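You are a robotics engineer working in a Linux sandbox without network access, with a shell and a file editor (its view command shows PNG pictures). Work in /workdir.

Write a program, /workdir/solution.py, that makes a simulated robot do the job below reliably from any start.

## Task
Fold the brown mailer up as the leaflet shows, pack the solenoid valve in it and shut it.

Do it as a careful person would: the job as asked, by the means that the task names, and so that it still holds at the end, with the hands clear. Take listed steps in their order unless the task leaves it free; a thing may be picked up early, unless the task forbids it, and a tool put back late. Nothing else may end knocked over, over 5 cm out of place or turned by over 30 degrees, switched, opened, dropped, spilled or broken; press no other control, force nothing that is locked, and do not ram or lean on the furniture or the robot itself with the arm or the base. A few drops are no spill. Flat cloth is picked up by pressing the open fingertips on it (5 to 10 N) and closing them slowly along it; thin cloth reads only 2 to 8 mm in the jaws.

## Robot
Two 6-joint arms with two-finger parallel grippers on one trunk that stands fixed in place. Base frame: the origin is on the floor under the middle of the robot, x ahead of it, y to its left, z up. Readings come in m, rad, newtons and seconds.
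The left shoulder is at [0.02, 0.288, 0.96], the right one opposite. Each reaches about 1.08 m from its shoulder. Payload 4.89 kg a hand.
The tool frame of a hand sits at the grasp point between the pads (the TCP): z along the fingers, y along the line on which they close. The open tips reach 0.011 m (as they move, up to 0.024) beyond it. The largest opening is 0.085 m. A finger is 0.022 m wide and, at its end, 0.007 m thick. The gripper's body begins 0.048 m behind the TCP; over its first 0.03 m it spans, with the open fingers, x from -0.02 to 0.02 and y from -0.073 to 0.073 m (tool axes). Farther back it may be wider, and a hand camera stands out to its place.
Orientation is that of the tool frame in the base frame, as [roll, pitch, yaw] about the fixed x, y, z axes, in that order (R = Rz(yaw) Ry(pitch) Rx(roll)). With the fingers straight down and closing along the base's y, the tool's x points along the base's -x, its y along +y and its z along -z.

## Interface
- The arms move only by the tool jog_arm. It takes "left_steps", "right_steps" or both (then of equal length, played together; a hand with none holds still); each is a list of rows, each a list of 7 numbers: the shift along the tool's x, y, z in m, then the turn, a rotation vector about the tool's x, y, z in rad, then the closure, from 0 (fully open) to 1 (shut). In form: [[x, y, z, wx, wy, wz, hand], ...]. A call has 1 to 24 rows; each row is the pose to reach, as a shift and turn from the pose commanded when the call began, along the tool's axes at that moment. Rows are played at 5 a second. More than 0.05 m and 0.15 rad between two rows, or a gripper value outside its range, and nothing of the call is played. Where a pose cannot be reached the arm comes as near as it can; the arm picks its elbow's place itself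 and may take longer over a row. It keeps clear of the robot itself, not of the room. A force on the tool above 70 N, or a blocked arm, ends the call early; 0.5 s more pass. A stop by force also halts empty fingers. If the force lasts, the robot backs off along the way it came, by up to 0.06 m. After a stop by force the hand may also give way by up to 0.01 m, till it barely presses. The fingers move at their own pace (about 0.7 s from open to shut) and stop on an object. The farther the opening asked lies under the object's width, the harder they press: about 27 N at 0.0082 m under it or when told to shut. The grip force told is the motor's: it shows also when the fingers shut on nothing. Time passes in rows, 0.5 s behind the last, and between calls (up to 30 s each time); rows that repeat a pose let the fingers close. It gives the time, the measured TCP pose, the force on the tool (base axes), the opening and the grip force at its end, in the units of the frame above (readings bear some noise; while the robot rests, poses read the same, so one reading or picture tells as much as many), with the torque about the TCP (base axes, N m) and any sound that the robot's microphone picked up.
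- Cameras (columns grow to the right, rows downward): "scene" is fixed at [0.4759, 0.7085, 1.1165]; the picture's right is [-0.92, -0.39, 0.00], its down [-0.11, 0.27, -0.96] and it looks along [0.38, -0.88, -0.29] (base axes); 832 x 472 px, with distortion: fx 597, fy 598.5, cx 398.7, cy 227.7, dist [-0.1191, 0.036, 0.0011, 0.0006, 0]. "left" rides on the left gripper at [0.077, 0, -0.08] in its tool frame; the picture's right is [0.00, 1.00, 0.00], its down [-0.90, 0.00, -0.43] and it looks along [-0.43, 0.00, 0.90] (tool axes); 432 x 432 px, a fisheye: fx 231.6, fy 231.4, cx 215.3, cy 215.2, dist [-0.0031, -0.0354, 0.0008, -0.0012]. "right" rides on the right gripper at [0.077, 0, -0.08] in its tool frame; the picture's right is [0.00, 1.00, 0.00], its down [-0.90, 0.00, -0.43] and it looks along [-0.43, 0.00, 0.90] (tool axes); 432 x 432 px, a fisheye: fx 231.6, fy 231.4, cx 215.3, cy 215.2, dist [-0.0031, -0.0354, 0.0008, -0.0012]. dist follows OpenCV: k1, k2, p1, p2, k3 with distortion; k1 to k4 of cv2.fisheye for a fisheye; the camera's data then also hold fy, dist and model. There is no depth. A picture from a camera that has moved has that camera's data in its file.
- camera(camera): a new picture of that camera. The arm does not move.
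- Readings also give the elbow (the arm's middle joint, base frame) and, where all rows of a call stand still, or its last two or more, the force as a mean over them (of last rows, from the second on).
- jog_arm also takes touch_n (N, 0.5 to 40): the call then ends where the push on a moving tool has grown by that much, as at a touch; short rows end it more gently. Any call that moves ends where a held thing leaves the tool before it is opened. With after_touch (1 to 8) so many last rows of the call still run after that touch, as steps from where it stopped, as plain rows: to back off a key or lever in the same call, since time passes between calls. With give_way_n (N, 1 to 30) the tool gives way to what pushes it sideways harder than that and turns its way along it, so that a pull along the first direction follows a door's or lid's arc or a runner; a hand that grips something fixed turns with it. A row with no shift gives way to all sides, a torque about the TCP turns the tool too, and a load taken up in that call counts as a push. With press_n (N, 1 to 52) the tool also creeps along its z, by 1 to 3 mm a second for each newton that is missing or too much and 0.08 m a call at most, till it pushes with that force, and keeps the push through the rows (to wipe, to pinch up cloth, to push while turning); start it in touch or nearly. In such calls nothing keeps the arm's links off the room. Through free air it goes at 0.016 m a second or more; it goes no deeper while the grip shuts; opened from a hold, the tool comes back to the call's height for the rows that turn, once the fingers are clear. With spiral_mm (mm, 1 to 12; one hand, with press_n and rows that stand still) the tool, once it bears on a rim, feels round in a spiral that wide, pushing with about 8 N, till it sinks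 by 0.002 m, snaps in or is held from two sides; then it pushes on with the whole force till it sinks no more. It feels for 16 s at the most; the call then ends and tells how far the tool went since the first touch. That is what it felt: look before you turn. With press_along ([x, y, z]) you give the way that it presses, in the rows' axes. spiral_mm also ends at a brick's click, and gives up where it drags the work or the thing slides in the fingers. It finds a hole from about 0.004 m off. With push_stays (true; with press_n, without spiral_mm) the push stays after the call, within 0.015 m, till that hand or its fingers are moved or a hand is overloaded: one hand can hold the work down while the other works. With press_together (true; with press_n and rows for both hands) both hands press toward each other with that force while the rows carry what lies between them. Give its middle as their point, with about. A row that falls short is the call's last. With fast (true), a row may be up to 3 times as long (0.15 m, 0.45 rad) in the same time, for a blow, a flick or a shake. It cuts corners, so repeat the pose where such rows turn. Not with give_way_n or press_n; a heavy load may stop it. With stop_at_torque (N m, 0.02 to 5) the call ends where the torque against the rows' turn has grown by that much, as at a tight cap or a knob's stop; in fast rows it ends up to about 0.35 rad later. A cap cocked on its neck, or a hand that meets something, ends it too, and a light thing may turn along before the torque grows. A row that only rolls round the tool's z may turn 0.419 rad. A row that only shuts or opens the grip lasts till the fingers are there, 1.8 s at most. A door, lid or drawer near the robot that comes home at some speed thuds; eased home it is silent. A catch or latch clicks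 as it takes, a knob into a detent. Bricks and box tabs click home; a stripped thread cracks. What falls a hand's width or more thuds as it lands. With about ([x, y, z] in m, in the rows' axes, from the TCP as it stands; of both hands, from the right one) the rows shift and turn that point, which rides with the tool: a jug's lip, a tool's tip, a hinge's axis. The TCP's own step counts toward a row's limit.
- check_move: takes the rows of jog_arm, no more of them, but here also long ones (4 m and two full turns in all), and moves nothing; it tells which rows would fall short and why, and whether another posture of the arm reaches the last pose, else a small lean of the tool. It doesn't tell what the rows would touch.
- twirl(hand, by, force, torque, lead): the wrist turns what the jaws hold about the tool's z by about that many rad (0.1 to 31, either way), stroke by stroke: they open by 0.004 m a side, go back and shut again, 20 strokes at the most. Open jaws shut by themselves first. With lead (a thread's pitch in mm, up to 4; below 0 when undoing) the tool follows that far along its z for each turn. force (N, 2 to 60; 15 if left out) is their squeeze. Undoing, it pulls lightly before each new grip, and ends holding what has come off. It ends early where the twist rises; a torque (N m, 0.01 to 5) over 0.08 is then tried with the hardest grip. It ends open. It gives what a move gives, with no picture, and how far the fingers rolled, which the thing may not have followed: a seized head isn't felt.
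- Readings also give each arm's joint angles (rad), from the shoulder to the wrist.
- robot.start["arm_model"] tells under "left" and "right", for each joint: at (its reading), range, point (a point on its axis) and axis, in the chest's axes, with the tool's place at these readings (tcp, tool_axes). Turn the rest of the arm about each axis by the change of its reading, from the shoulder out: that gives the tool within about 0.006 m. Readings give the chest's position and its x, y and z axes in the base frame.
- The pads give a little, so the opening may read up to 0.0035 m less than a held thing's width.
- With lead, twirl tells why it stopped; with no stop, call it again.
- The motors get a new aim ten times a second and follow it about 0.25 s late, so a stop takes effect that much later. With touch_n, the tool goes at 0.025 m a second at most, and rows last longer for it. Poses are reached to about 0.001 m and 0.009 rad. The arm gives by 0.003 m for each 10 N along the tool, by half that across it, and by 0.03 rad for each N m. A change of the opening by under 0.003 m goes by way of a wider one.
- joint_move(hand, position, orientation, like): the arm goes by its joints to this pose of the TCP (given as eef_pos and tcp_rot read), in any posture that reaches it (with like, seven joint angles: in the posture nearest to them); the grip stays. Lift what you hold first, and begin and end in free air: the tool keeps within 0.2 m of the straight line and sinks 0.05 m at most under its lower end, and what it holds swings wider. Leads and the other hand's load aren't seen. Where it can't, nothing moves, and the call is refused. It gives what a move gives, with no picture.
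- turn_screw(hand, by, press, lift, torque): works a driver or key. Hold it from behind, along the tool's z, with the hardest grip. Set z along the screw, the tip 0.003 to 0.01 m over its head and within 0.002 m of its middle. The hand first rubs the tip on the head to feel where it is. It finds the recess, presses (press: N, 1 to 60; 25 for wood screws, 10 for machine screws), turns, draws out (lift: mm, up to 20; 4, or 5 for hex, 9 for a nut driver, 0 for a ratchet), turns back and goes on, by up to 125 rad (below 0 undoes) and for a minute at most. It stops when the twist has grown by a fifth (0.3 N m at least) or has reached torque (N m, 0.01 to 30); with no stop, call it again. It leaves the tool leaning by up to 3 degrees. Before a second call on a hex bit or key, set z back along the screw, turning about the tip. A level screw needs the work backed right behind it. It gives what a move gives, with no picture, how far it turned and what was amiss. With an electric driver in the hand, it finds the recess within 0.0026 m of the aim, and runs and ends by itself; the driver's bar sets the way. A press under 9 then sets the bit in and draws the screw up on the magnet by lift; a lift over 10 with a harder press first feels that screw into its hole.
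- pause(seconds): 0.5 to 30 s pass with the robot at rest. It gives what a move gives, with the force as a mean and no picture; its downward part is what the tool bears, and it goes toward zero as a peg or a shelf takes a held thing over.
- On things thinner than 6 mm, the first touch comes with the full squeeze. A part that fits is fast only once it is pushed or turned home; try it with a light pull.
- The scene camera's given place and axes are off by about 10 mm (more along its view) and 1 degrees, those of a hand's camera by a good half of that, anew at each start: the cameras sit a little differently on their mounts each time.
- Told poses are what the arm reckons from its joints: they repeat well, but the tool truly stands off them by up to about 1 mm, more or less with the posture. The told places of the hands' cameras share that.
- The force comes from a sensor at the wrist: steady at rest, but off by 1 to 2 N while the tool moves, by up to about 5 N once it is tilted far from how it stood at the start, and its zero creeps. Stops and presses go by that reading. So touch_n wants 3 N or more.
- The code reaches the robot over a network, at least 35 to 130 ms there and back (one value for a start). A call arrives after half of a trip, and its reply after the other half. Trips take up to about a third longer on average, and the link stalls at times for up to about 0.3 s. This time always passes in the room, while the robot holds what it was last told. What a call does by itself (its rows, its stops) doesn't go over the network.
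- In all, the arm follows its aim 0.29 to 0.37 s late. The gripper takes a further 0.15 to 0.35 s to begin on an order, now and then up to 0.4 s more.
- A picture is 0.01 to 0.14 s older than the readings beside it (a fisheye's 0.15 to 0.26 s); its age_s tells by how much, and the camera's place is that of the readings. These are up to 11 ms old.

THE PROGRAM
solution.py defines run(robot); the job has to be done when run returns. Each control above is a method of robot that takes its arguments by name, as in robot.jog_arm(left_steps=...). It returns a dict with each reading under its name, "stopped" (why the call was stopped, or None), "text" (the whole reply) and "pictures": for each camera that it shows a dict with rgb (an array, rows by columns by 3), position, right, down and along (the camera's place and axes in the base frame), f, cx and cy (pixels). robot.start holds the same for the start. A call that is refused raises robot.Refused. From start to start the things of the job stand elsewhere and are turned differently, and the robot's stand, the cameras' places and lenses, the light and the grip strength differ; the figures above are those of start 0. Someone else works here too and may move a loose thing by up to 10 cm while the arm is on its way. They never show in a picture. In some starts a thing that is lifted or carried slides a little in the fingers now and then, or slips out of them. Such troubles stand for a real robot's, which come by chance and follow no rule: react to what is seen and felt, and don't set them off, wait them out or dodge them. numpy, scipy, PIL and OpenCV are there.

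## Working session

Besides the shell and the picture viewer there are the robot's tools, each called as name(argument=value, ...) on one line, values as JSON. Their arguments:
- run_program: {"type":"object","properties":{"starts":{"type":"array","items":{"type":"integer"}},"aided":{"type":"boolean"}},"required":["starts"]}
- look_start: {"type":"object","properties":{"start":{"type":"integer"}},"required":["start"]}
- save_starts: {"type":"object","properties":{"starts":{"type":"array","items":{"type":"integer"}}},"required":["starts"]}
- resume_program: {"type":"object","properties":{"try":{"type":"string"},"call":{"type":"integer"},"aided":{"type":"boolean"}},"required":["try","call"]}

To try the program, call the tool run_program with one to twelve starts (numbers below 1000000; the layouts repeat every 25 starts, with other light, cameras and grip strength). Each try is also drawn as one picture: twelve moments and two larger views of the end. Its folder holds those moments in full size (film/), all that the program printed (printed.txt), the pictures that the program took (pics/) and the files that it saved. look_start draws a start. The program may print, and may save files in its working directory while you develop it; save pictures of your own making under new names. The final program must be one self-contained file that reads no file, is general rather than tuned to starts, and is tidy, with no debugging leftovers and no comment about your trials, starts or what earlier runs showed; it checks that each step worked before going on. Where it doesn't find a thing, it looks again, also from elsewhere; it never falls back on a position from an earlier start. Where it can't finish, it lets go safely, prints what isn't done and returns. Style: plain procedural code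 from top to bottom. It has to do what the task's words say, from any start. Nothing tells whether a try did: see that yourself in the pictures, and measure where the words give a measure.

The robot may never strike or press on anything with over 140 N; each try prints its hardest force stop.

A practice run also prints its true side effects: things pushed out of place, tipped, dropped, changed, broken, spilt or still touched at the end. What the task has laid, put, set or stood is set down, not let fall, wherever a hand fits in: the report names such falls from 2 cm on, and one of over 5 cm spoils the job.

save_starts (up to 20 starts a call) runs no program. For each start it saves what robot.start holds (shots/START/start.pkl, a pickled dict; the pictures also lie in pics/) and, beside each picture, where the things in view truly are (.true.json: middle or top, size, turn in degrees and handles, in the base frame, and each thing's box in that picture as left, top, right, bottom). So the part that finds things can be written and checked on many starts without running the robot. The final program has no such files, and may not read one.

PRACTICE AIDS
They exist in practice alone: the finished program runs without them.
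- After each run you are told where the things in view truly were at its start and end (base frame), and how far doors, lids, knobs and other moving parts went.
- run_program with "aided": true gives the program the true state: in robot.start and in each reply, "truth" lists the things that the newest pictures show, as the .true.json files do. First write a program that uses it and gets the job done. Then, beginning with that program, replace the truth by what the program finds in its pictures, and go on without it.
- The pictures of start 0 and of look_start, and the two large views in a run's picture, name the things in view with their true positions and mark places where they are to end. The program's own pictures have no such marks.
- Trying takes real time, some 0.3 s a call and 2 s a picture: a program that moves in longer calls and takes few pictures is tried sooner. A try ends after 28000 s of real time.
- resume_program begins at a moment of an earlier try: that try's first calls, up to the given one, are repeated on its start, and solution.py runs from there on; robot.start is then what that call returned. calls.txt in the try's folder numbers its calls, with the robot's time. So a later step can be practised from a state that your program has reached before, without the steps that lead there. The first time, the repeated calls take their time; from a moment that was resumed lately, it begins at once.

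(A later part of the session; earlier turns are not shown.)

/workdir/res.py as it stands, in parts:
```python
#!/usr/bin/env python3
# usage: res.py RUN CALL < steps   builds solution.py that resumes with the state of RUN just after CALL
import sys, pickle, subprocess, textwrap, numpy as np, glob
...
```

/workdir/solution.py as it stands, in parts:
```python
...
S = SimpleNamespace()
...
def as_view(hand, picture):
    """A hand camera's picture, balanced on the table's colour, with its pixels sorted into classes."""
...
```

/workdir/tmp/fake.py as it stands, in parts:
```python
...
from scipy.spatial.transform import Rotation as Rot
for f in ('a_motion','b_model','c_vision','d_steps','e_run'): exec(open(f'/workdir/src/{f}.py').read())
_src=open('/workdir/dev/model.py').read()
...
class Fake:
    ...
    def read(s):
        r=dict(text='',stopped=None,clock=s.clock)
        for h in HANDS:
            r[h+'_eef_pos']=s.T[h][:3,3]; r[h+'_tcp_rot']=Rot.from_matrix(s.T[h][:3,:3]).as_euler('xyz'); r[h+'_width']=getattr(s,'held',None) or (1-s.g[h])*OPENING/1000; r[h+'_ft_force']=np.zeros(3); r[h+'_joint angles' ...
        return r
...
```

```bash
cd /workdir && cat src/c_vision.py
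```

```text
# ---------------------------------------------------------------- seeing

TABLE_COLOUR = np.array([79, 111, 112])
HIDDEN, TOP, FLOOR, CARD, GREY = range(5)


def as_view(hand, picture):
    """A hand camera's picture, balanced on the table's colour, with its pixels sorted into classes."""
    rgb = cv2.GaussianBlur(picture['rgb'].astype(np.float32), (0, 0), 0.7) + 1
    contrast = lambda a, b: (rgb[..., a] - rgb[..., b]) / (rgb[..., a] + rgb[..., b])
    teal = (contrast(0, 1) < -0.1) & (abs(contrast(1, 2)) < 0.08) & (rgb[..., 1] > 40)
    if teal.sum() > 2000:
        rgb *= (TABLE_COLOUR / np.median(rgb[teal], 0)).astype(np.float32)
    warm, lit = contrast(0, 2), rgb.max(2) > 25
    kind = np.full(warm.shape, GREY, np.uint8)
    kind[lit & (contrast(0, 1) < -0.09) & (abs(contrast(1, 2)) < 0.08)] = TOP
    kind[lit & (warm > 0.08) & (warm < 0.19) & (rgb[..., 0] < 95)] = FLOOR
    kind[lit & ((warm > 0.22) | (warm > 0.15) & (rgb[..., 0] > 105))] = CARD
    kind[cv2.morphologyEx(np.uint8(kind == GREY), cv2.MORPH_TOPHAT, np.ones((5, 5))) > 0] = HIDDEN
    kind[np.hypot(*(np.indices(warm.shape) - 215)) > 235] = HIDDEN
    axes = np.column_stack([picture[key] for key in ('right', 'down', 'along')])
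    view = SimpleNamespace(hand=hand, told=frame(axes, picture['position']), warm=warm, kind=kind, dist=picture['dist'],
                           focal=np.array([picture['f'], picture['fy']]), centre=np.array([picture['cx'], picture['cy']]))
    inner, tip = opening(hand) / 2 - 3, tip_reach(opening(hand)) + 4
    finger = [(inner, tip), (inner + 19, tip), (inner + 19, tip - 36), (inner + 38, tip - 42), (inner + 45, -90), (-1, -90), (-1, -50), (inner, tip - 44)]
    for side in (-1, 1):
        for x in (-13, 0, 13, 18):
            cv2.fillPoly(kind, [np.int32(project(view, to_base(measured(hand), [(x, side * y, z) for y, z in finger])))], HIDDEN)
    return view


def look(hands=HANDS):
    views = []
    for hand in hands:
        reply = S.robot.camera(camera=hand)
        views.append(as_view(hand, reply['pictures'][hand]))
        keep(hand, reply)
    return views


def camera_frame(view, mounts=None):
    mount = (mounts or S.mounts)[view.hand]
    return view.told @ frame(Rotation.from_rotvec(np.radians(mount[3:])).as_matrix(), mount[:3] / 1000)


def project(view, points, mounts=None):
    C = camera_frame(view, mounts)
    P = (points - C[:3, 3]) @ C[:3, :3]
    r = np.hypot(P[..., 0], P[..., 1]) + 1e-9
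    angle = np.minimum(np.arctan2(r, P[..., 2]), 1.35)
    bent = angle * np.polyval([*view.dist[::-1], 1], angle ** 2)
    return P[..., :2] * (bent / r)[..., None] * view.focal + view.centre


def sample(image, pixels, way=cv2.INTER_NEAREST):
    return cv2.remap(image, pixels.astype(np.float32), None, way)


def table_grid(xs, ys, mm):
    """Points over the table at a height; rows run along y."""
    return np.stack(np.broadcast_arrays(xs[None, :], ys[:, None], TABLE + mm / 1000), -1)


def seen_at(view, points):
    """The pixel classes at points that the camera does not see too obliquely."""
    sight = camera_frame(view)[:3, 3] - points
    return sample(view.kind, project(view, points)) * (np.hypot(sight[..., 0], sight[..., 1]) < 1.6 * sight[..., 2])


def search(views, layers, xs, ys, yaws):
    """Tries a template at every place and turn; a layer is (points in mm, their height, the worth of each pixel class)."""
    cell = (xs[1] - xs[0]) * 1000
    half = int(max(np.linalg.norm(points, axis=1).max() for points, _, _ in layers) / cell) + 2
    wide = [np.arange(-half, len(v) + half) * cell / 1000 + v[0] for v in (xs, ys)]
    maps = [np.float32(sum(np.array(worth)[seen_at(view, table_grid(*wide, z))] for view in views)) for _, z, worth in layers]
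    best = -np.inf, None
    for yaw in yaws:
        score = 0
        for (points, _, _), evidence in zip(layers, maps):
            template = np.zeros((2 * half + 1,) * 2, np.float32)
            cells = np.round(points @ rot(UP, yaw)[:2, :2].T / cell).astype(int) + half
            np.add.at(template, (cells[:, 1], cells[:, 0]), 1)
            score = score + cv2.matchTemplate(evidence, template, cv2.TM_CCORR)
        row, column = np.unravel_index(score.argmax(), score.shape)
        if score[row, column] > best[0]:
            best = score[row, column], lying(xs[column], ys[row], yaw)
    return best[0] / sum(len(points) for points, _, _ in layers), best[1]


def covered(view, frames):
    """The pixels that the mailer covers."""
    mask = np.zeros(view.kind.shape, np.uint8)
    for name, part in MAILER.items():
        for z in (-THICK / 2, THICK / 2):
            cv2.fillPoly(mask, [np.int32(project(view, placed(frames[name], part.rim + z * UP)) * 16)], 1, shift=4)
    return mask


def agreement(views, M, fold):
    frames = part_frames(M, fold)
    return sum(np.array([0, -1, -1, 1, -0.5])[view.kind[covered(view, frames) > 0]].sum() for view in views)


def outline_matches(view, frames, reach):
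    """Where the mailer's silhouette stands against the table: per part, its points, their normals and the edge found along these."""
    mask, eye = covered(view, frames), camera_frame(view)[:3, 3]
    offsets = np.arange(-reach - 3, reach + 3.1, 0.5)
    matches = []
    for name, part in MAILER.items():
        F = frames[name]
        sight = placed(np.linalg.inv(F), eye) - part.rim
        rise = -np.sign(sight[:, 2] * (sight * part.outward).sum(1))[:, None] * UP
        points = part.rim + rise * THICK / 2
        pixels, along, beyond = project(view, placed(F, np.stack([points, points + np.cross(UP, part.outward), points + part.outward + rise])))
        normals = (along - pixels)[:, ::-1] * [1, -1]
        normals *= (np.sign((normals * (beyond - pixels)).sum(1)) / (np.linalg.norm(normals, axis=1) + 1e-9))[:, None]
        line = pixels[:, None] + offsets[None, :, None] * normals[:, None]
        warm, kind = sample(view.warm, line, cv2.INTER_LINEAR), sample(view.kind, line)
        fall = (warm[:, 4:-8] - warm[:, 8:-4]) * ((kind[:, 1:-11] == CARD) & (kind[:, 11:-1] == TOP))
        peak = (fall * (1 - 0.5 * abs(offsets[6:-6]) / reach)).argmax(1)
        window = np.maximum(warm[:, 5:-7] - warm[:, 7:-5], 0) ** 2 * (abs(np.arange(fall.shape[1]) - peak[:, None]) <= 3)
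        found = window @ offsets[6:-6] / (window.sum(1) + 1e-12)
        good = (fall.max(1) > 0.05) & (sample(mask, line[:, len(offsets) // 2 + 5][None])[0] == 0)
        if good.any():
            matches.append((name, points[good], normals[good], (pixels + found[:, None] * normals)[good]))
    return matches


def fit(views, M, fold, slack, calibrate=False):
    """Lays the mailer's silhouette on the pictures; gives its frame, its folds and how many points fit in each picture.

    `slack` tells by how many degrees each fold may be off. With `calibrate` the cameras' mounts are found too.
    """
    names = list(slack)
    spread = np.array([20, 20, 8, *slack.values()] + [5, 5, 5, 0.6, 0.6, 0.6] * 2 * calibrate, float)

    def state(x):
        moved = M @ frame(rot(UP, x[2]), [x[0] / 1000, x[1] / 1000, 0])
        return moved, {**fold, **{name: fold.get(name, 0) + x[3 + i] for i, name in enumerate(names)}}

    def errors(x):
        frames = part_frames(*state(x))
        mounts = dict(zip(HANDS, x[-12:].reshape(2, 6))) if calibrate else None
        return [((project(view, np.vstack([placed(frames[name], points) for name, points, _, _ in found]), mounts)
                  - np.vstack([m[3] for m in found])) * np.vstack([m[2] for m in found])).sum(1) if found else np.zeros(0)
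                for view, found in zip(views, matches)]

    x = np.zeros(len(spread))
    for reach in (12, 10, 7, 5, 3, 3):
        if calibrate:
            S.mounts = dict(zip(HANDS, x[-12:].reshape(2, 6)))
        matches = [outline_matches(view, part_frames(*state(x)), reach) for view in views]
        error = np.concatenate(errors(x))
        slope = np.column_stack([(np.concatenate(errors(x + 0.01 * e)) - error) / 0.01 for e in np.eye(len(x))])
        change = np.zeros(len(x))
        for _ in range(4):
            weight = 0.5 / (1 + ((error + slope @ change) / (reach / 4)) ** 2)
            change = -np.linalg.solve(slope.T * weight @ slope + np.diag(spread ** -2), slope.T * weight @ error + x / spread ** 2)
        x = x + change
    return (*state(x), [int((abs(error) < 1).sum()) for error in errors(x)])


def face_points(part, spacing):
    low, high = part.corners.min(0), part.corners.max(0)
    grid = np.mgrid[low[0] + spacing / 2:high[0]:spacing, low[1] + spacing / 2:high[1]:spacing].reshape(2, -1).T
    return np.array([[x, y, 0] for x, y in grid if cv2.pointPolygonTest(np.float32(part.corners), (x, y), False) > 0])


def search_mailer(views, fold):
    """The flat blank may lie any way round; once folding has begun, its front is towards the robot."""
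    frames = part_frames(np.eye(4), fold)
    points = np.vstack([placed(frames[name], face_points(part, 5)) for name, part in MAILER.items()]) * 1000
    levels = np.round(points[:, 2] / 15)
    layers = [(points[levels == level, :2], points[levels == level, 2].mean(), [0, -1, -0.5, 1, 0]) for level in np.unique(levels)]
    return search(views, layers, np.arange(0.5, 1.05, 0.005), np.arange(-0.45, 0.45, 0.005), range(-130, -49, 5) if fold else range(0, 360, 5))


def search_valve(views, xs, ys, yaws):
    patch = lambda x, y0, y1: np.mgrid[-x:x + 1:3, y0:y1 + 1:3].reshape(2, -1).T
    barbs, around = patch(36, -18, -12), patch(48, -43, 41)
    away = np.maximum(abs(around[:, 0]) - 17, abs(around[:, 1] + 2) - 28)
    around = around[(away > 5) & (away < 15) & (abs(around[:, 1] + 15) > 11)]
    return search(views, [(patch(15, -28, -4), 27, [0, -1, 0, 1, -0.3]), (patch(13.5, 0, 24), 26, [0, -1, 0, -1, 1]),
                          (barbs[abs(barbs[:, 0]) > 20], 13, [0, -1, 0, 1, -0.3]), (around[::2], 15, [0, 1, -1, -0.8, -1])], xs, ys, yaws)


def span(middle, half, step):
    return middle + np.arange(-half, half + step / 2, step)


def find_valve(views, enough=0.63):
    """The valve's frame from the picture that shows it best, or None."""
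    found = []
    for view in views:
        _, V = search_valve([view], np.arange(S.edge, 1.05, 0.003), np.arange(-0.7, 0.45, 0.003), range(0, 360, 15))
        found.append(search_valve([view], span(V[0, 3], 0.008, 0.001), span(V[1, 3], 0.008, 0.001), span(yaw_of(V), 18, 3)))
    score, V = max(found, key=lambda hit: hit[0])
    log('valve score %.2f' % score)
    return V if score > enough else None


def table_edge(views):
    """Where along x the table's top begins, from cameras that stand over it."""
    xs, ys = np.arange(0.40, 0.85, 0.0005), np.arange(-0.35, 0.35, 0.005)
    found = []
    for view in views:
        pixels = project(view, table_grid(xs, ys, 0))
        warm, kind = sample(view.warm, pixels, cv2.INTER_LINEAR), sample(view.kind, pixels)
        fall = (warm[:, 8:-16] - warm[:, 16:-8]) * ((kind[:, :-24] == FLOOR) & (kind[:, 24:] == TOP))
        edge = xs[12:-12][fall.argmax(1)]
        found += list(edge[(fall.max(1) > 0.1) & (edge < camera_frame(view)[0, 3] - 0.01)])
    return np.median(found) if len(found) > 30 else None
```

```bash
cd /workdir && cat src/d_steps.py
```

```text
# ---------------------------------------------------------------- sliding the blank

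FOLLOW_SHIFT, FOLLOW_TURN, FOLLOW_ONE = 0.68, 0.43, 0.85
SLIDING_PRESS = 12
MIDDLE = [0, 45, 0]


def sliders(middle, angle):
    """Both hands' poses over the blank, 160 mm apart."""
    F = lying(middle[0], middle[1], -90)
    return {hand: touch(F, rot(UP, angle) @ [SIGN[hand] * 80, 0, 4], UP, sided(hand, -50, 20)) for hand in HANDS}


def next_stroke(M, goal):
    """The shift and turn of the blank's middle for one stroke; long turns are made farther from the edge."""
    turn = wrap(yaw_of(goal) - yaw_of(M))
    shift = to_base(goal, MIDDLE) + [0.035 * (abs(turn) > 50), 0, 0] - to_base(M, MIDDLE)
    return shift * min(1, 0.12 / max(np.linalg.norm(shift), 1e-6)), np.clip(turn, -36, 36)


def stroke(M, shift, turn):
    """Two fingertips press on the blank and drag it; it follows only a part of their way."""
    drag, swing = shift / FOLLOW_SHIFT, turn / FOLLOW_TURN
    start = to_base(M, MIDDLE) - (drag - shift) / 2
    start[0] = max(start[0], S.edge + 0.015 + 0.08 * abs(np.sin(np.radians(swing / 2))) - min(drag[0], 0))
    path = [sliders(start + t * drag, (t - 0.5) * swing) for t in np.linspace(0, 1, 9)]
    down = (path[0]['left'][0][:3, :3].T @ -UP).tolist()
    move(**{hand: [raised(path[0][hand], mm) for mm in (70, 12, 0)] for hand in HANDS})
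    move(**path[0], rest=3, press_n=SLIDING_PRESS, press_along=down)
    sunk = {hand: (S.aim[hand][0] - path[0][hand][0])[2, 3] * 1000 for hand in HANDS}
    move(**{hand: [raised(row[hand], sunk[hand]) for row in path[1:]] for hand in HANDS}, press_n=SLIDING_PRESS, press_along=down)
    show('dragged', M)
    move(**{hand: raised(S.aim[hand], 50) for hand in HANDS}, rest=2)
    for hand in HANDS:
        resync(hand)


def drag(M, shift):
    """One fingertip presses on the base and drags the mailer, however far it is folded."""
    at = lambda z: touch(M, [0, 5, z], UP, lean(-90, 14))
    down = (at(0)[0][:3, :3].T @ -UP).tolist()
    move(left=lookout(frame(p=[0, max(shift[1], 0) / FOLLOW_ONE, 0]) @ M, 'left'), right=[at(130), at(60), at(5)])
    move(right=at(5), rest=4, press_n=SLIDING_PRESS, press_along=down)
    show('pressed', M)
    move(right=(frame(p=shift / FOLLOW_ONE) @ S.aim['right'][0], 1), step=10, press_n=SLIDING_PRESS, press_along=down)
    show('dragged', M)
    let_go('right', 130)


# ---------------------------------------------------------------- walls and ears

def lookout(M, hand):
    return tool(M, [SIGN[hand] * 175, -30, 165], sided(hand, -30, 25, 60))


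def low_lookout(M, hand):
    """From here a lid that is ajar shows over the side walls."""
    return tool(M, [SIGN[hand] * 175, -55, 85], sided(hand, -10, 32), OPENING)


def hold_base(M, hand, y):
    """The way of a hand that comes to hold the base down."""
    return [touch(M, [SIGN[hand] * x, v, z], UP, sided(hand, -20, 29, 70)) for x, v, z in ((60, -10, 110), (33, y, 60), (33, y, 6))]


def lid_lifter(M, angle):
    """The left fingertips behind the back wall and lid; they work their way in as these rise."""
    a = np.radians(angle)
    keys = [0, 40, 75, 90, 100, 110, 120, 140]
    x, out, behind, side, tilt = (np.interp(angle, keys, values) for values in (
        [-66, -55, -55, -55, -55, -60, -66, -66], [174, 174, 170, 165, 125, 80, 46, 44], [26, 24, 16, 10, 10, 11, 12, 11],
        [172, 175, 172, 150, 150, 150, 155, 165], [60, 60, 60, 58, 55, 48, 42, 35]))
    y, z = 54 + out * np.cos(a) + behind * np.sin(a), 1.5 + out * np.sin(a) - behind * np.cos(a)
    return tool(M, [x, y, max(z, 13)], lean(side, tilt, 180))


def fold_back_wall(M):
    """Pressing the overhanging front down tips the lid up, so that a finger gets under the tuck flap."""
    from_front = lambda y, z: touch(M, [0, y, z], UP, lean(-90, 60))
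    beside = lambda z: tool(M, [-110, 228, z], lean(172, 60, 180))
    move(left=[tool(M, [-160, 100, 110], lean(180, 30, -120)), beside(45), beside(16)], right=[from_front(-80, 80), from_front(-80, 30), from_front(-80, 5)])
    move(right=from_front(-80, -13), step=5)
    show('seesaw', M)
    move(left=lid_lifter(M, 0))
    move(right=[from_front(-80, 25), from_front(10, 25), from_front(10, 5)], step=20)
    show('under', M)
    press('right', 25)
    move(left=[lid_lifter(M, a) for a in (*range(20, 80, 10), *range(80, 146, 5))])
    wait(4)
    show('back', M)
    move(left=[tool(M, [-70, 50, 56], lean(165, 45, 180)), tool(M, [-90, 85, 52], lean(165, 55, 180)), tool(M, [-170, 100, 70], lean(180, 55, 180))], step=20)
    let_go('right')
    move(left=[tool(M, [-200, 40, 110], lean(180, 40, -130)), lookout(M, 'left')], right=[from_front(-30, 60), lookout(M, 'right')])


def front_lifter(M, angle):
    a = np.radians(angle)
    out, behind = (np.interp(angle, [0, 40, 100, 140], values) for values in ([36, 38, 42, 42], [23, 13, 9, 2]))
    return tool(M, [-40, -54 - out * np.cos(a) - behind * np.sin(a), 1.5 + out * np.sin(a) - behind * np.cos(a)], lean(-90, np.interp(angle, [0, 40], [42, 50])))


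def fold_front_wall(M):
    under = raised(front_lifter(M, 0), -22)
    move(left=[tool(M, [-110, -130, 90], lean(-90, 42)), drawn(under, 90), under], right=hold_base(M, 'right', 18))
    press('right', 30)
    move(left=[front_lifter(M, a) for a in (*range(0, 140, 10), 141)])
    wait(4)
    show('front', M)
    move(left=[front_lifter(M, a) for a in range(130, 59, -10)] + [tool(M, [-100, -110, 50], lean(-90, 50))])
    leave_base(M, 'right')


def leave_base(M, holder):
    let_go(holder, 40)
    worker = OTHER[holder]
    move(**{holder: [hold_base(M, holder, 0)[0], lookout(M, holder)], worker: [raised(S.aim[worker], 60), lookout(M, worker)]})


def ear_pusher(M, hand, back, angle, clear=0):
    """The fingertips on the outside of an ear that is folded by `angle`."""
    s, t = SIGN[hand], 1 if back else -1
    wall, a = np.radians([78, angle])
    up, inward, out = np.array([0, t * np.cos(wall), np.sin(wall)]), np.array([0, -t * np.sin(wall), np.cos(wall)]), np.array([s, 0, 0])
    normal = out * np.sin(a) - inward * np.cos(a)
    point = np.array([s * 90, t * 54, 1.5]) + up * 18 + (out * np.cos(a) + inward * np.sin(a)) * 33 + normal * (1.5 + clear)
    side, tilt = (np.interp(angle, [0, 60, 110, 155], values) for values in (
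        ([15, 0, -40, -70], [45, 42, 30, 22]) if back else ([-50, -20, 0, 20], [25, 22, 18, 10])))
    return touch(M, point, normal, sided(hand, side, tilt, 90 + side))


def fold_ears(M, hand):
    """Card springs back by more than a third, so each ear is folded far over and held there."""
    holder = OTHER[hand]
    move(**{holder: hold_base(M, holder, 5), hand: tool(M, [SIGN[hand] * 200, 0, 90], sided(hand, 0, 30, 90))})
    press(holder, 25)
    for back in (True, False):
        start = ear_pusher(M, hand, back, 0, 12)
        move(**{hand: [drawn(start, 70), start] + [ear_pusher(M, hand, back, a) for a in (*range(0, 160, 15), 162)]})
        wait(4)
        show('ear', M)
        move(**{hand: [ear_pusher(M, hand, back, a) for a in range(140, 79, -15)] + [drawn(ear_pusher(M, hand, back, 80), 70)]})
    leave_base(M, holder)


def side_lifter(M, hand, angle, edge):
    """The fingertips under a side flap, where it overhangs the table's edge at y = `edge`."""
    a = np.radians(angle)
    behind = np.interp(angle, [0, 45, 90], [23, 22, 16])
    x, z = 93.2 + 45 * np.cos(a) + behind * np.sin(a), 1.5 + 45 * np.sin(a) - behind * np.cos(a)
    y = np.interp(angle, [20, 60], [min(-44, edge - 13), -35])
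    return tool(M, [SIGN[hand] * x, y, z], sided(hand, np.interp(angle, [0, 90], [-90, -70]), 55))


def raise_side(M, hand):
    holder = OTHER[hand]
    x = SIGN[hand] * 138
    edge = (S.edge - to_base(M, [x, 0, 0])[0]) * 1000
    at = lambda angle: side_lifter(M, hand, angle, edge)
    move(**{holder: hold_base(M, holder, 5), hand: [tool(M, [x, y, z], lean(-90, 55)) for y, z in ((-95, 60), (-78, -28))]})
    press(holder, 25)
    move(**{hand: [raised(at(0), -6)] + [at(a) for a in range(0, 91, 10)]})
    wait(4)
    show('side', M)
    move(**{hand: [at(a) for a in range(80, 39, -10)] + [drawn(at(40), 60)]})
    leave_base(M, holder)


# ---------------------------------------------------------------- rolling the side walls in

ROLL_OVER = [(190, 62, 60), (163, 70, 60), (148, 84, 55), (128, 96, 50), (107, 100, 45), (87, 99, 40), (69, 92, 35), (60, 84, 32), (54, 76, 30)]
ROLL_DOWN = [(50, 64, 25), (48, 50, 15), (49, 36, 5), (49, 23, 0)]


def roller(M, hand, x, z, tilt, width=48):
    """Jaws astride a side wall, the inner fingertip at (x, z)."""
    s, a = SIGN[hand], np.radians(tilt)
    tip = [s * (x + np.cos(a) * width / 2), 0, z - np.sin(a) * width / 2]
    return tool(M, tip, rot([1, 0, 0], 8) @ sided(hand, 0, tilt, 90), width)


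def on_roof(M, hand, z):
    """The fingertips flat across the top of a side wall."""
    return tool(M, [SIGN[hand] * 89, 0, z], sided(hand, 0, 0))


def hold_ears(M, hand):
    """Pushing both ears of one side down stands the front and back wall upright."""
    at = lambda z, width: tool(M, [SIGN[hand] * 90, 0, z], sided(hand, 0, 0), width)
    move(**{hand: [at(110, 44), at(62, 44)]}, rest=1)
    for z, width in ((53, 44), (48, 38), (44, 30), (40, 20)):
        move(**{hand: at(z, width)}, rest=2)
    press(hand, 20)
    show('ears held', M)


def ease_ears(hand):
    """Lets the walls back by a few degrees, or their corners would get under the side wall's top."""
    goal = tip_height(hand) + 3.7
    move(**{hand: raised(S.aim[hand], 9)}, rest=2)
    for _ in range(4):
        if abs(goal - tip_height(hand)) > 0.5:
            move(**{hand: raised(S.aim[hand], goal - tip_height(hand))}, rest=2)


def squeeze_side(M, hand):
    """Closes the jaws on a side wall; the inner fingertip stays near the wall's foot, which rubs on the base."""
    at = lambda width: roller(M, hand, 95.5 - max(width, 10), np.interp(width, [26, 34, 42], [11.5, 15, 21]), 0, width)
    for widest in (42, 26, 26):
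        move(**{hand: [at(width) for width in (*range(widest, 9, -4), 5)]}, rest=4)
        show('squeezed', M)
        if opening(hand) < 12:
            return
        move(**{hand: at(30)}, rest=3)


def roll_side(M, hand):
    """Rolls a side over its ears, squeezes the inner wall upright and presses its tabs into their slots."""
    holder, clicks, first = OTHER[hand], S.clicks, hand == HANDS[0]
    if S.fold[hand + ' outer wall'] < 70 and S.fold.get(hand + ' wall top', 0) + S.fold.get(hand + ' inner wall', 0) > 55:
        raise Failed('the side has sprung back curled')
    if S.fold[hand + ' outer wall'] < 36:
        raise_side(M, hand)
    if first:
        hold_ears(M, holder)
    else:
        move(**{holder: [on_roof(M, holder, 110), on_roof(M, holder, 60)]})
        press(holder, 25)
    over = [roller(M, hand, *key) for key in ROLL_OVER]
    move(**{hand: [tool(M, [SIGN[hand] * 220, -30, 100], sided(hand, -10, 55, 80), 48), over[0]]})
    move(**{hand: over[1:]}, step=10, rest=2)
    show('over', M)
    if first:
        ease_ears(holder)
    show('eased', M)
    move(**{hand: [roller(M, hand, *key) for key in ROLL_DOWN]}, step=8)
    show('rolled', M)
    squeeze_side(M, hand)
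    move(**{hand: roller(M, hand, 75, 12, 0, 30)}, rest=4)
    move(**{hand: [roller(M, hand, 75, 90, 0, 30), on_roof(M, hand, 90)]}, rest=4)
    show('released', M)
    move(**{hand: on_roof(M, hand, 62)})
    press(hand, 20)
    wait(1)
    show('roof', M)
    let_go(hand)
    let_go(holder, 40)
    move(**{h: [raised(S.aim[h], 40), lookout(M, h)] for h in HANDS})
    return S.clicks > clicks


# ---------------------------------------------------------------- the valve

def valve_grip(V):
    """The grip across the coil: the frame of the fingertips, and the hand's lean towards its camera and across that.

    The camera is turned towards the robot and away from the box; far out, the hand leans back to reach.
    """
    G = lying(*to_base(V, [0, 11, 0])[:2], yaw_of(V))
    if G[:2, 1] @ [1, 0.6] < 0:
        G = G @ frame(rot(UP, 180))
    shoulder = to_local(G, RIGHT_SHOULDER)
    need = np.degrees(np.arcsin(np.clip((np.linalg.norm(shoulder) - 890) / 260, 0, 0.45)))
    pitch, skew = max(15, -need * unit(shoulder)[1]), need * unit(shoulder)[0]
    return SimpleNamespace(frame=G, pitch=pitch, skew=skew, height=6 + 30 * abs(np.sin(np.radians(skew))), middle=to_local(G, V[:3, 3]))


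def valve_hand(grip, G, z, width=0, skew=0):
    """The hand with the valve's underside `z` above the table."""
    return opened(tool(G, [0, 0, z + grip.height], rot([0, 1, 0], skew) @ lean(-90, grip.pitch), 30), width)


def lift_valve(at):
    """Lowers the open jaws over the coil, shuts them and lifts; `at` gives the hand's pose for a height and an opening."""
    move(right=at(30))
    if move(right=at(0), touch_n=10) or tip_height('right') < 21:
        move(right=opened(S.aim['right'], 0), rest=4, carrying=True)
        S.carrying = 24 < opening('right') < 38
        if S.carrying and move(right=at(15, 0), carrying=True):
            return True
    release_valve()
    return False


def pick_valve(V):
    """Takes the valve off the table after a last look from close by; gives the grip, or None."""
    at = lambda z, width=62: valve_hand(grip, grip.frame, z, width, grip.skew)
    for _ in range(4):
        grip = valve_grip(V)
        move(right=[at(130), at(35)], rest=2)
        V, before = find_valve(look(['right']), 0.5), V
        if V is not None and gap(V, before)[0] < 0.012 and gap(V, before)[1] < 0.2:
            grip = valve_grip(V)
            return grip if lift_valve(at) else None
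        move(right=at(130))
        if V is None:
            break
    return None


def release_valve():
    move(right=opened(S.aim['right'], 56), rest=3)
    S.carrying = False
    resync('right')
    move(right=raised(S.aim['right'], 130 - tip_height('right')))


def carry_valve(grip, F, points):
    """Carries the valve through points of the frame F; False if it slipped out."""
    way = [valve_hand(grip, F @ frame(p=[x / 1000, (y - grip.middle[1]) / 1000, 0]), z) for x, y, z in points]
    if move(right=way, step=25, carrying=True) and opening('right') > 24:
        return True
    release_valve()
    return False


def put_valve(grip, F, floor, height):
    """Sets the valve down at the origin of F, by touch for the last `height` mm, since it may have slid in the fingers."""
    if not carry_valve(grip, F, [(0, 0, floor + height)]):
        return False
    move(right=raised(S.aim['right'], -height - 1.5), touch_n=10, carrying=True)
    show('set down', F)
    release_valve()
    return True


def brace(M):
    """The left hand holds the box down by its left wall."""
    move(left=[touch(M, [-89, -25, z], UP, lean(180, 25, -90)) for z in (120, 90, 59)])
    press('left', 20)


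def centre_valve(M, coil):
    """Pushes a valve that has fallen into the box away from the wall, where a wing would land on it."""
    side = np.sign(coil[0])
    at = lambda x, z: tool(M, [side * x, np.clip(coil[1], -6, 16), z], rot([1, 0, 0], 10) @ lean(0, 0))
    brace(M)
    move(right=[at(73, 130), at(73, 70)], rest=2)
    move(right=at(73, 9), touch_n=5)
    show('touched', M)
    z = tip_height('right')
    move(right=[at(22, z), at(35, z), at(35, 130)], step=10)
    show('touched', M)
    let_go('left', 40)


def reseat_valve(M, coil):
    """Takes up a valve that has fallen into the box and sets it down in the middle."""
    grip = valve_grip(M @ frame(rot(UP, 180 * (coil[1] < 0)), [coil[0] / 1000, (coil[1] - 11 * np.sign(coil[1])) / 1000, 0]))
    at = lambda z, width=50: valve_hand(grip, grip.frame, z + THICK, width)
    move(right=at(100))
    return lift_valve(at) and put_valve(grip, M, THICK, 15)


# ---------------------------------------------------------------- the lid

def wing_pusher(M, hand, angle, clear=0):
    s, a = SIGN[hand], np.radians(angle)
    normal = np.array([s * np.sin(a), np.cos(a), 0])
    point = np.array([s * (82 + 33 * np.cos(a)), 56 - 33 * np.sin(a), 116]) + normal * (1.5 + clear)
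    side = np.interp(angle, [0, 60, 110, 155], [20, 0, -40, -65])
    return touch(M, point, normal, sided(hand, side, 45, 90 + side))


def fold_wing(M, hand):
    """One hand pinches the upright lid while the other folds a wing far over."""
    holder = OTHER[hand]
    pinch = lambda z, width: tool(M, [SIGN[holder] * 35, 56, z], sided(holder, 0, 25), width)
    start = wing_pusher(M, hand, 0, 18)
    move(**{holder: [raised(lookout(M, holder), 70), pinch(240, 72), pinch(148, 72)],
            hand: [tool(M, [SIGN[hand] * 190, 30, 175], sided(hand, 0, 35, 90)), drawn(start, 70), start]})
    move(**{holder: pinch(148, 0)}, rest=5)
    show('pinched', M)
    move(**{hand: [wing_pusher(M, hand, a) for a in (*range(0, 160, 15), 166)]})
    wait(4)
    show('wing', M)
    move(**{hand: [wing_pusher(M, hand, a) for a in range(150, 79, -15)] + [drawn(wing_pusher(M, hand, 80), 70)]})
    move(**{holder: [pinch(148, 60)] * 3 + [pinch(240, 60), raised(lookout(M, holder), 70), lookout(M, holder)], hand: lookout(M, hand)})


def heading(angle):
    """The direction that leans by `angle` from upright towards the front."""
    return rot([1, 0, 0], angle) @ UP


def on_flap(lid, flap, along, off=0):
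    return np.array([0, 55, 56]) + 105 * heading(lid) + along * heading(lid + flap) + off * heading(lid + flap - 90)


def astride(tilt):
    return rot([1, 0, 0], tilt) @ lean(0, 0)


def backstop(M, y):
    return touch(M, [0, y, 43], [0, 1, 0], lean(160, 45, -70))


def crease_flap(M):
    """The right hand pinches the tuck flap, bends it in and then bends the lid forward with it."""
    pinch = lambda lid, flap, width=0, along=10: tool(M, on_flap(lid, flap, along), astride(lid + flap), width)
    move(right=[raised(lookout(M, 'right'), 70), pinch(0, 0, 72, 75), pinch(0, 0, 72)])
    brace(M)
    move(right=pinch(0, 0), rest=5)
    show('flap pinched', M)
    move(right=[pinch(*key) for key in ((-3, 10), (-8, 25), (-10, 45), (-10, 60), (-10, 80), (-10, 101))])
    wait(2)
    show('flap', M)
    move(right=pinch(3, 88), step=20)
    let_go('left', 20)
    move(left=lookout(M, 'left'))
    move(right=[pinch(*key) for key in ((15, 76), (30, 61), (40, 52), (48, 45))], step=20)
    wait(2)
    move(right=[pinch(35, 55), pinch(25, 56)], step=20)
    move(right=[pinch(25, 56, 30)] * 3 + [pinch(25, 56, 30, 75), lookout(M, 'right')])


def shut_lid(M):
    """With the left hand behind the box, the right straddles the lid's corner: one finger bends the flap in, the other lowers the lid."""
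    at = lambda point, tilt: tool(M, point + heading(tilt - 90) * 22, astride(tilt), 44)
    tuck = [at(on_flap(lid, flap, 35, 1.5), tilt) for lid, flap, tilt in (
        (24, 57, 8), (36, 68, 8), (45, 85, 8), (50, 102, 10), (54, 112, 18), (60, 112, 24), (65, 110, 28))]
    home = [at([0, y, z], tilt) for y, z, tilt in ((-49, 66, 21), (-54, 65, 14), (-56, 65, 7), (-58, 64, 0), (-58, 58, 0))]
    move(left=[tool(M, [-140, 90, 90], lean(160, 45, -70)), backstop(M, 80), backstop(M, 62)], right=[raised(lookout(M, 'right'), 50), raised(tuck[0], 50), raised(tuck[0], 15)])
    move(left=backstop(M, 50), step=5)
    move(right=tuck, step=6)
    show('tucked', M)
    move(right=home, step=4)
    press('right', 12)
    wait(5)
    show('shut', M)
    tucked = tip_height('right') < 58
    let_go('right', 40)
    move(left=[backstop(M, 80), raised(backstop(M, 80), 80), lookout(M, 'left')], right=lookout(M, 'right'))
    wait(5)
    return tucked
```

```bash
cd /workdir && cat src/e_run.py src/dbg.py; cat rl.sh
```

```text
# ---------------------------------------------------------------- finding things

def overview(x, y, height, turn=0, apart=140, tilt=0):
    """Pictures from both hands, held over a place on the table."""
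    F = lying(min(x, 0.76), np.clip(y, -0.2, 0.2), -90)
    move(**{hand: tool(F, [SIGN[hand] * apart, 0, height], lean(turn - 90, tilt)) for hand in HANDS}, rest=1)
    return look()


def find_mailer(views, shapes=({},)):
    """Searches the whole table for the mailer in one of these shapes, from other places too if need be."""
    for x, y in ((0.72, 0), (0.68, -0.12), (0.68, 0.12), (None, None)):
        found = []
        for fold in shapes:
            score, M = search_mailer(views, fold)
            M, _, counts = fit(views, M, fold, {})
            log('search %.2f' % score, counts)
            found.append((sum(counts) * (score > 0.7), M))
        count, M = max(found, key=lambda hit: hit[0])
        if count > 100:
            return M
        if x is not None:
            views = overview(x, y, 290)
    raise Failed('the mailer is not to be seen')


def take_bearings():
    """Finds the blank and the table's edge; the blank's outline also tells how the cameras sit on the hands."""
    views = [as_view(hand, S.last['pictures'][hand]) for hand in HANDS]
    for _ in range(3):
        M = find_mailer(views)
        x, y, _ = to_base(M, MIDDLE)
        S.views = overview(x, y, 70, 0, 110, 20) + overview(x, y, 170, -75) + overview(x, y, 170, 75) + overview(x, y, 270)
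        S.mailer, _, counts = fit(S.views, M, {}, {}, calibrate=True)
        S.edge, views = table_edge(S.views), S.views[-2:]
        compare('bearings', counts, S.edge)
        if sorted(counts)[2] > 70 and S.edge is not None:
            return
    raise Failed('the blank and the edge of the table could not be measured')


def seek_valve(views):
    """The valve's frame; where the pictures do not show it, the right hand looks along the table."""
    for x, y in ((0.74, -0.36), (0.88, -0.36), (0.74, -0.52), (0.74, -0.18), (None, None)):
        V = find_valve(views)
        if V is not None:
            return V
        if x is not None:
            move(right=tool(lying(x, y, -90), [0, 0, 260], lean(-90, 10), 62), rest=1)
            views = look(['right'])
    raise Failed('the valve is not to be seen')


def survey(expected, station=lookout, hands=HANDS):
    """Measures where the mailer lies and how far the parts in `expected` are folded."""
    for _ in range(3):
        move(**{hand: station(S.mailer, hand) for hand in hands}, rest=1)
        S.views = look(hands)
        guess = {**S.fold, **expected}
        slack = {name: 8 if name in expected else 4 for name in guess}
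        M, fold, counts = fit(S.views, S.mailer, guess, slack)
        for name in expected:
            scores = {angle: agreement(S.views, M, {**fold, name: angle}) for angle in range(0, 125, 5)}
            best = max(scores, key=scores.get)
            log('   scan', name, round(fold[name]), best, scores[best] - agreement(S.views, M, fold))
            if scores[best] > agreement(S.views, M, fold) + 250:
                M, fold, counts = fit(S.views, M, {**fold, name: best}, slack)
        fits = np.mean(counts) > 80
        if fits and gap(M, S.mailer)[0] < 0.012:
            S.mailer = M
            S.fold.update({name: fold[name] for name in expected})
            compare('survey', counts, expected)
            return
        S.mailer = M if fits else find_mailer(S.views, (guess, S.fold))
    raise Failed('the mailer could not be measured')


# ---------------------------------------------------------------- the job

AT_EDGE, CLEAR_OF_EDGE = 0.030, 0.078


def withdraw():
    """Sets down what is carried, opens the fingers a little and lifts both hands clear."""
    for hand in HANDS:
        resync(hand)
    if S.carrying:
        move(right=raised(S.aim['right'], -tip_height('right')), touch_n=8, carrying=True)
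        S.carrying = False
    move(**{hand: opened(S.aim[hand], min(opening(hand) + 20, OPENING)) for hand in HANDS}, rest=4)
    move(**{hand: drawn(S.aim[hand], 50) for hand in HANDS}, rest=2)
    for hand in HANDS:
        resync(hand)
    move(**{hand: raised(S.aim[hand], max(0, 230 - tip_height(hand))) for hand in HANDS})


def attempt(action, *arguments):
    """Whether an action went well; where an arm is stopped on the way, the hands are lifted clear."""
    try:
        return action(*arguments) is not False
    except Failed:
        withdraw()
        return False


def sweep(M, goal):
    """Points that the blank's rim passes on its way to the goal."""
    rim = np.vstack([part.rim for part in MAILER.values()])[::4] - MIDDLE
    start, end = (T @ frame(p=np.divide(MIDDLE, 1000)) for T in (M, goal))
    return np.vstack([to_base(between(start, end, t), rim) for t in np.linspace(0, 1, 20)])


def move_valve_aside():
    """Sets the valve down on a free spot if it lies in the blank's way."""
    swept = sweep(S.mailer, lying(S.edge + AT_EDGE, 0, -90))
    room = lambda point: np.linalg.norm(swept[:, :2] - point[:2], axis=1).min()
    patch = table_grid(span(0, 0.06, 0.015), span(0, 0.06, 0.015), 0)
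    free = lambda point: np.any([seen_at(view, patch + [*point, 0]) == TOP for view in S.views], 0).all()
    spots = [np.array([x, y]) for x in S.edge + np.arange(0.10, 0.25, 0.03) for y in np.arange(-0.34, -0.62, -0.02)]
    spots = [spot for spot in spots if room(spot) > 0.11 and free(spot)]
    views = S.views
    for _ in range(4):
        V = seek_valve(views)
        log('valve room %.3f' % room(V[:2, 3]), len(spots))
        if room(V[:2, 3]) > 0.075 or not spots:
            return
        G = lying(*min(spots, key=lambda spot: np.linalg.norm(spot - [S.edge + 0.14, -0.34])), -90)
        move(left=raised(lookout(lying(S.edge + 0.1, 0.1, -90), 'left'), 80))
        grip = pick_valve(V)
        if grip and put_valve(grip, G, 0, 15):
            return
        views = look(['right'])
    raise Failed('the valve could not be moved out of the way')


def bring_blank_to_edge():
    goal = lying(S.edge + AT_EDGE, 0, -90)
    for _ in range(20):
        views = overview(*to_base(S.mailer, MIDDLE)[:2], 200)
        S.mailer = M = find_mailer(views)
        compare('slide')
        if abs(M[0, 3] - goal[0, 3]) < 0.003 and abs(M[1, 3]) < 0.015 and abs(wrap(yaw_of(M) + 90)) < 1.6:
            return
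        shift, turn = next_stroke(M, goal)
        attempt(stroke, M, shift, turn)
        S.mailer = frame(p=shift) @ M
    raise Failed('the blank does not slide to the edge')


def slide_mailer(x, y):
    attempt(drag, S.mailer, np.array([x, y, 0]))
    S.mailer = frame(p=[x, y, 0]) @ S.mailer
    survey({})


def shift_mailer(from_edge):
    """Keeps the middle of the base at that distance from the table's edge."""
    if max(S.fold.values(), default=0) < 15 and abs(wrap(yaw_of(S.mailer) + 90)) > 5:
        bring_blank_to_edge()
    for _ in range(5):
        x, y = S.edge + from_edge - S.mailer[0, 3], -S.mailer[1, 3]
        if abs(x) < 0.008 and abs(y) < 0.04:
            return
        slide_mailer(x, y * (abs(y) > 0.02))
    raise Failed('the mailer does not slide into place')


def fold_step(action, hands, expected, short, at_edge=True, station=lookout):
    """Repeats an action until it tells of no fault and the folds are seen within `short` degrees of the expected ones."""
    for _ in range(3):
        if at_edge:
            shift_mailer(AT_EDGE)
        sound = attempt(action, S.mailer, *hands)
        survey(expected, station)
        if sound and all(S.fold[name] > angle - short for name, angle in expected.items()):
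            return
    raise Failed('it did not stay folded: ' + ', '.join(expected))


def coil_in_box():
    """Where in the box the valve's grey coil is seen, or None."""
    move(right=tool(S.mailer, [0, 15, 130], lean(-90, 22), 62), rest=1)
    view = look(['right'])[0]
    move(right=lookout(S.mailer, 'right'))
    inside = np.moveaxis(np.mgrid[-90:91, -46:47, 28:29], 0, -1)[:, :, 0]
    coil = inside[abs(sample(view.warm, project(view, to_base(S.mailer, inside))) - 0.07) < 0.1]
    log('coil area', len(coil), coil.mean(0).round() if len(coil) else '')
    return coil.mean(0) if len(coil) > 300 else None


def bring_valve():
    """Carries the valve low over the table and wide of the standing lid, then over the right wall into the box."""
    V = seek_valve(S.views)
    behind = min(to_local(S.mailer, V[:3, 3])[1], 150)
    grip = pick_valve(V)
    if not (grip and carry_valve(grip, S.mailer, [(285, behind, 15), (240, 0, 15)])):
        return False
    survey({}, hands=['left'])
    return carry_valve(grip, S.mailer, [(215, 0, 15), (155, 0, 84), (0, 0, 84)]) and put_valve(grip, S.mailer, THICK, 25)


def make_room():
    """Draws the empty box away from a valve that has fallen beside it."""
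    V = find_valve(S.views)
    if (V is None or to_local(S.mailer, V[:3, 3])[0] < 200) and S.mailer[1, 3] < 0.06:
        slide_mailer(0, 0.08)


def pack_valve():
    shift_mailer(CLEAR_OF_EDGE)
    coil = None
    for _ in range(7):
        if coil is None:
            seated = attempt(bring_valve)
        elif abs(coil[0]) > 15:
            attempt(centre_valve, S.mailer, coil)
        else:
            seated = attempt(reseat_valve, S.mailer, coil)
        survey({})
        coil = coil_in_box()
        if coil is None:
            make_room()
        elif seated and abs(coil[0]) < 25:
            return
    if coil is None or abs(coil[0]) > 25:
        raise Failed('the valve did not get into the box')


def run(robot):
    S.robot, S.last, S.clicks, S.carrying, S.fold = robot, robot.start, 0, False, {}
    S.aim = {hand: (measured(hand), 1 - opening(hand) / OPENING) for hand in HANDS}
    S.mounts = {hand: np.zeros(6) for hand in HANDS}
    to_do = ['folding the mailer up', 'packing the valve', 'shutting the lid']
    try:
        take_bearings()
        move_valve_aside()
        bring_blank_to_edge()
        fold_step(fold_back_wall, [], {'back wall': 75}, 13)
        fold_step(fold_front_wall, [], {'front wall': 76}, 13)
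        for hand in HANDS:
            fold_step(fold_ears, [hand], {hand + ' front ear': 89, hand + ' back ear': 89}, 18)
        for hand in HANDS:
            fold_step(raise_side, [hand], {hand + ' outer wall': 46}, 10)
        for hand in HANDS:
            fold_step(roll_side, [hand], {hand + ' outer wall': 90, hand + ' wall top': 90, hand + ' inner wall': 90, 'front wall': 88, 'back wall': 88}, 25)
        to_do.pop(0)
        pack_valve()
        to_do.pop(0)
        for hand in HANDS:
            fold_step(fold_wing, [hand], {hand + ' wing': 93}, 12, at_edge=False)
        fold_step(crease_flap, [], {'lid': 24, 'tuck flap': 54}, 14, at_edge=False)
        fold_step(shut_lid, [], {'lid': 91, 'tuck flap': 90}, 8, at_edge=False, station=low_lookout)
        print('The mailer is folded, packed and shut.')
    except (Failed, robot.Refused) as trouble:
        print(f'Not done: {", ".join(to_do)} ({trouble}).')
    try:
        withdraw()
    except (Failed, robot.Refused) as trouble:
        print(f'The hands could not be lifted clear ({trouble}).')


import pickle
SHORT = {'front wall': 'F', 'back wall': 'B', 'lid': 'lid', 'tuck flap': 'tuck', 'left front ear': 'LFe', 'right front ear': 'RFe', 'left back ear': 'LBe', 'right back ear': 'RBe',
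         'left outer wall': 'Lo', 'left wall top': 'Lt', 'left inner wall': 'Li', 'right outer wall': 'Ro', 'right wall top': 'Rt', 'right inner wall': 'Ri', 'left lid wing': 'Lw', 'right lid wing': 'Rw'}
D = SimpleNamespace(calls=0, truth={}, records=[], last_look=-9)


def log(*a):
    with open('log.txt', 'a') as f:
        print(*a, file=f)


def take_truth(r):
    for t in r.get('truth', []):
        D.truth[t['name']] = t


def note():
    D.calls += 1
    D.truth = {}
    take_truth(S.last)
    extra = [l for l in S.last['text'].split('\n') if not l.startswith(('stops so far', 'clock', 'chest', 'left_', 'right_', 'left joints', 'right joints'))]
    if extra:
        log('   !', D.calls, [e[:110] for e in extra], *([h[0], np.round(S.last[h + '_ft_force']), np.round(S.last[h + '_torque'], 1)] for h in HANDS if S.last['stopped']))


def true_frame():
    t = D.truth
    m = t['brown mailer']
    yaw = np.radians(m['yaw'])
    c = np.array(m['centre'])
    num = 0j
    for name, p in {'left outer wall': -93.2, 'right outer wall': 93.2, 'front wall': -54j, 'back wall': 54j}.items():
        if 'brown mailer ' + name in t:
            d = np.array(t['brown mailer ' + name]['pivot']) - c
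            num += complex(d[0], d[1]) * np.conj(p)
    if num != 0:
        yaw += 0.5 * np.angle(num * np.exp(-1j * yaw))
    return lying(c[0], c[1], np.degrees(yaw))


def show(label, M=None):
    t = D.truth
    s = f"[{D.calls} {S.last.get('clock', 0):.0f}s] {label}:"
    if 'brown mailer' in t:
        m = t['brown mailer']
        s += f" box {m['centre']} y{m['yaw']:.0f}" + (f" t{m['tilt']}" if m['tilt'] else '')
    s += ' ' + ' '.join(f"{k}={t['brown mailer ' + n]['now']:.0f}" for n, k in SHORT.items() if 'brown mailer ' + n in t and abs(t['brown mailer ' + n]['now']) > 2.5)
    if M is not None and 'solenoid valve' in t and label in ('gripped', 'touched', 'set down', 'shut'):
        v = t['solenoid valve']
        s += ' VALVE %s t%s' % (np.round(to_local(M, v['centre'])).tolist(), v['tilt'])
    if M is not None:
        for h in HANDS:
            tip = to_local(M, to_base(measured(h), UP * tip_reach(opening(h))))
            F = M[:3, :3].T @ np.array(S.last.get(h + '_mean force', S.last[h + '_ft_force']))
            if tip[2] < 155:
                s += ' | %s %.0f,%.0f,%.1f F%.0f,%.0f,%.0f w%.0f' % (h[0], *tip, *F, opening(h))
    log(s)


def keep(hand, reply):
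    D.calls += 1
    if D.last_look != D.calls - 1:
        D.truth = {}
    D.last_look = D.calls
    take_truth(reply)
    D.records.append(dict(call=D.calls, hand=hand, last={k: v for k, v in S.last.items() if k != 'pictures'}, truth=reply.get('truth'), pic=reply['pictures'][hand],
                          fold=dict(S.fold), mailer=getattr(S, 'mailer', None), edge=getattr(S, 'edge', None), mounts=dict(S.mounts)))


def compare(label, *more):
    s = f"[{D.calls} {S.last.get('clock', 0):.0f}s] == {label} at {S.mailer[0, 3] - S.edge if S.edge else 0:.3f},{S.mailer[1, 3]:.3f},{yaw_of(S.mailer):.1f}"
    if 'brown mailer' in D.truth:
        T = true_frame()
        s += ' err %.1f,%.1f,%.1f' % (*to_local(T, S.mailer[:3, 3])[:2], wrap(yaw_of(S.mailer) - yaw_of(T)))
    for n, a in S.fold.items():
        k = n.replace(' wing', ' lid wing')
        t = D.truth.get('brown mailer ' + k)
        if more and isinstance(more[-1], dict) and n in more[-1] or t and abs(t['now'] - a) > 6:
            s += f" {SHORT[k]}={a:.0f}" + (f"/{t['now']:.0f}" if t else '')
    log(s, *[m for m in more if not isinstance(m, dict)])


_run = run


def run(robot):
    try:
        _run(robot)
    finally:
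        pickle.dump(D.records, open('records.pkl', 'wb'))
#!/bin/bash
# compact log of a run: rl.sh RUN [width]
grep -v "scan " /workdir/runs/$1/log.txt | sed -E "s/box \[([^]]*)\]/\1/; s/, 0\.741//; s/ (LFe|RFe|LBe|RBe|Lo|Ro)=(89|90|91)\b//g; s/; the commanded pose[^']*//; s/array//g" | cut -c1-${2:-220}
```

```bash
cd /workdir && cat > final.py <<'EOF'
"""Builds the final solution.py from src/ without the development aids."""
import ast, re, builtins
text = ''.join(open(f'src/{n}.py').read() for n in ('a_motion', 'b_model', 'c_vision', 'd_steps', 'e_run'))
lines = [l for l in text.split('\n') if not re.match(r'\s*(show\(|note\(\)|log\(|compare\(|keep\()', l)]
text = '\n'.join(lines)
old = '''    views = []
    for hand in hands:
        reply = S.robot.camera(camera=hand)
        views.append(as_view(hand, reply['pictures'][hand]))
    return views
'''
assert old in text
text = text.replace(old, "    return [as_view(hand, S.robot.camera(camera=hand)['pictures'][hand]) for hand in hands]\n")
open('solution.py', 'w').write(text)
tree = ast.parse(text)
defined = {n.name for n in tree.body if isinstance(n, (ast.FunctionDef, ast.ClassDef))}
for n in tree.body:
    if isinstance(n, ast.Assign):
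        defined |= {m.id for t in n.targets for m in ast.walk(t) if isinstance(m, ast.Name)}
used = {n.id for n in ast.walk(tree) if isinstance(n, ast.Name) and isinstance(n.ctx, ast.Load)}
print('unused:', defined - used - {'run'})
for f in tree.body:
    if isinstance(f, ast.FunctionDef):
        stored = {n.id for n in ast.walk(f) if isinstance(n, ast.Name) and isinstance(n.ctx, ast.Store)} | {a.arg for a in ast.walk(f) if isinstance(a, ast.arg)}
        loaded = {n.id for n in ast.walk(f) if isinstance(n, ast.Name) and isinstance(n.ctx, ast.Load)}
        inner = {n.name for n in ast.walk(f) if isinstance(n, ast.FunctionDef)} | {n.name for n in ast.walk(f) if isinstance(n, ast.ExceptHandler)}
        if stored - loaded - {'_'}:
            print('unused in', f.name, stored - loaded - {'_'})
        unknown = loaded - stored - inner - defined - set(dir(builtins)) - {'np', 'cv2', 're', 'Rotation', 'SimpleNamespace'}
        if unknown:
            print('unknown in', f.name, unknown)
print(len(text.split('\n')), 'lines')
EOF
python3 final.py && python3 -m py_compile solution.py && grep -n -i -E "truth|debug|open\(|pickle|start [0-9]|run [0-9]" solution.py; cp -r src tmp/src_059; cp solution.py tmp/final_059.py; md5sum solution.py
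```

```text
unused: set()
1131 lines
66873bf5cac5ecbe10d5a7ac594cb41a  solution.py
```

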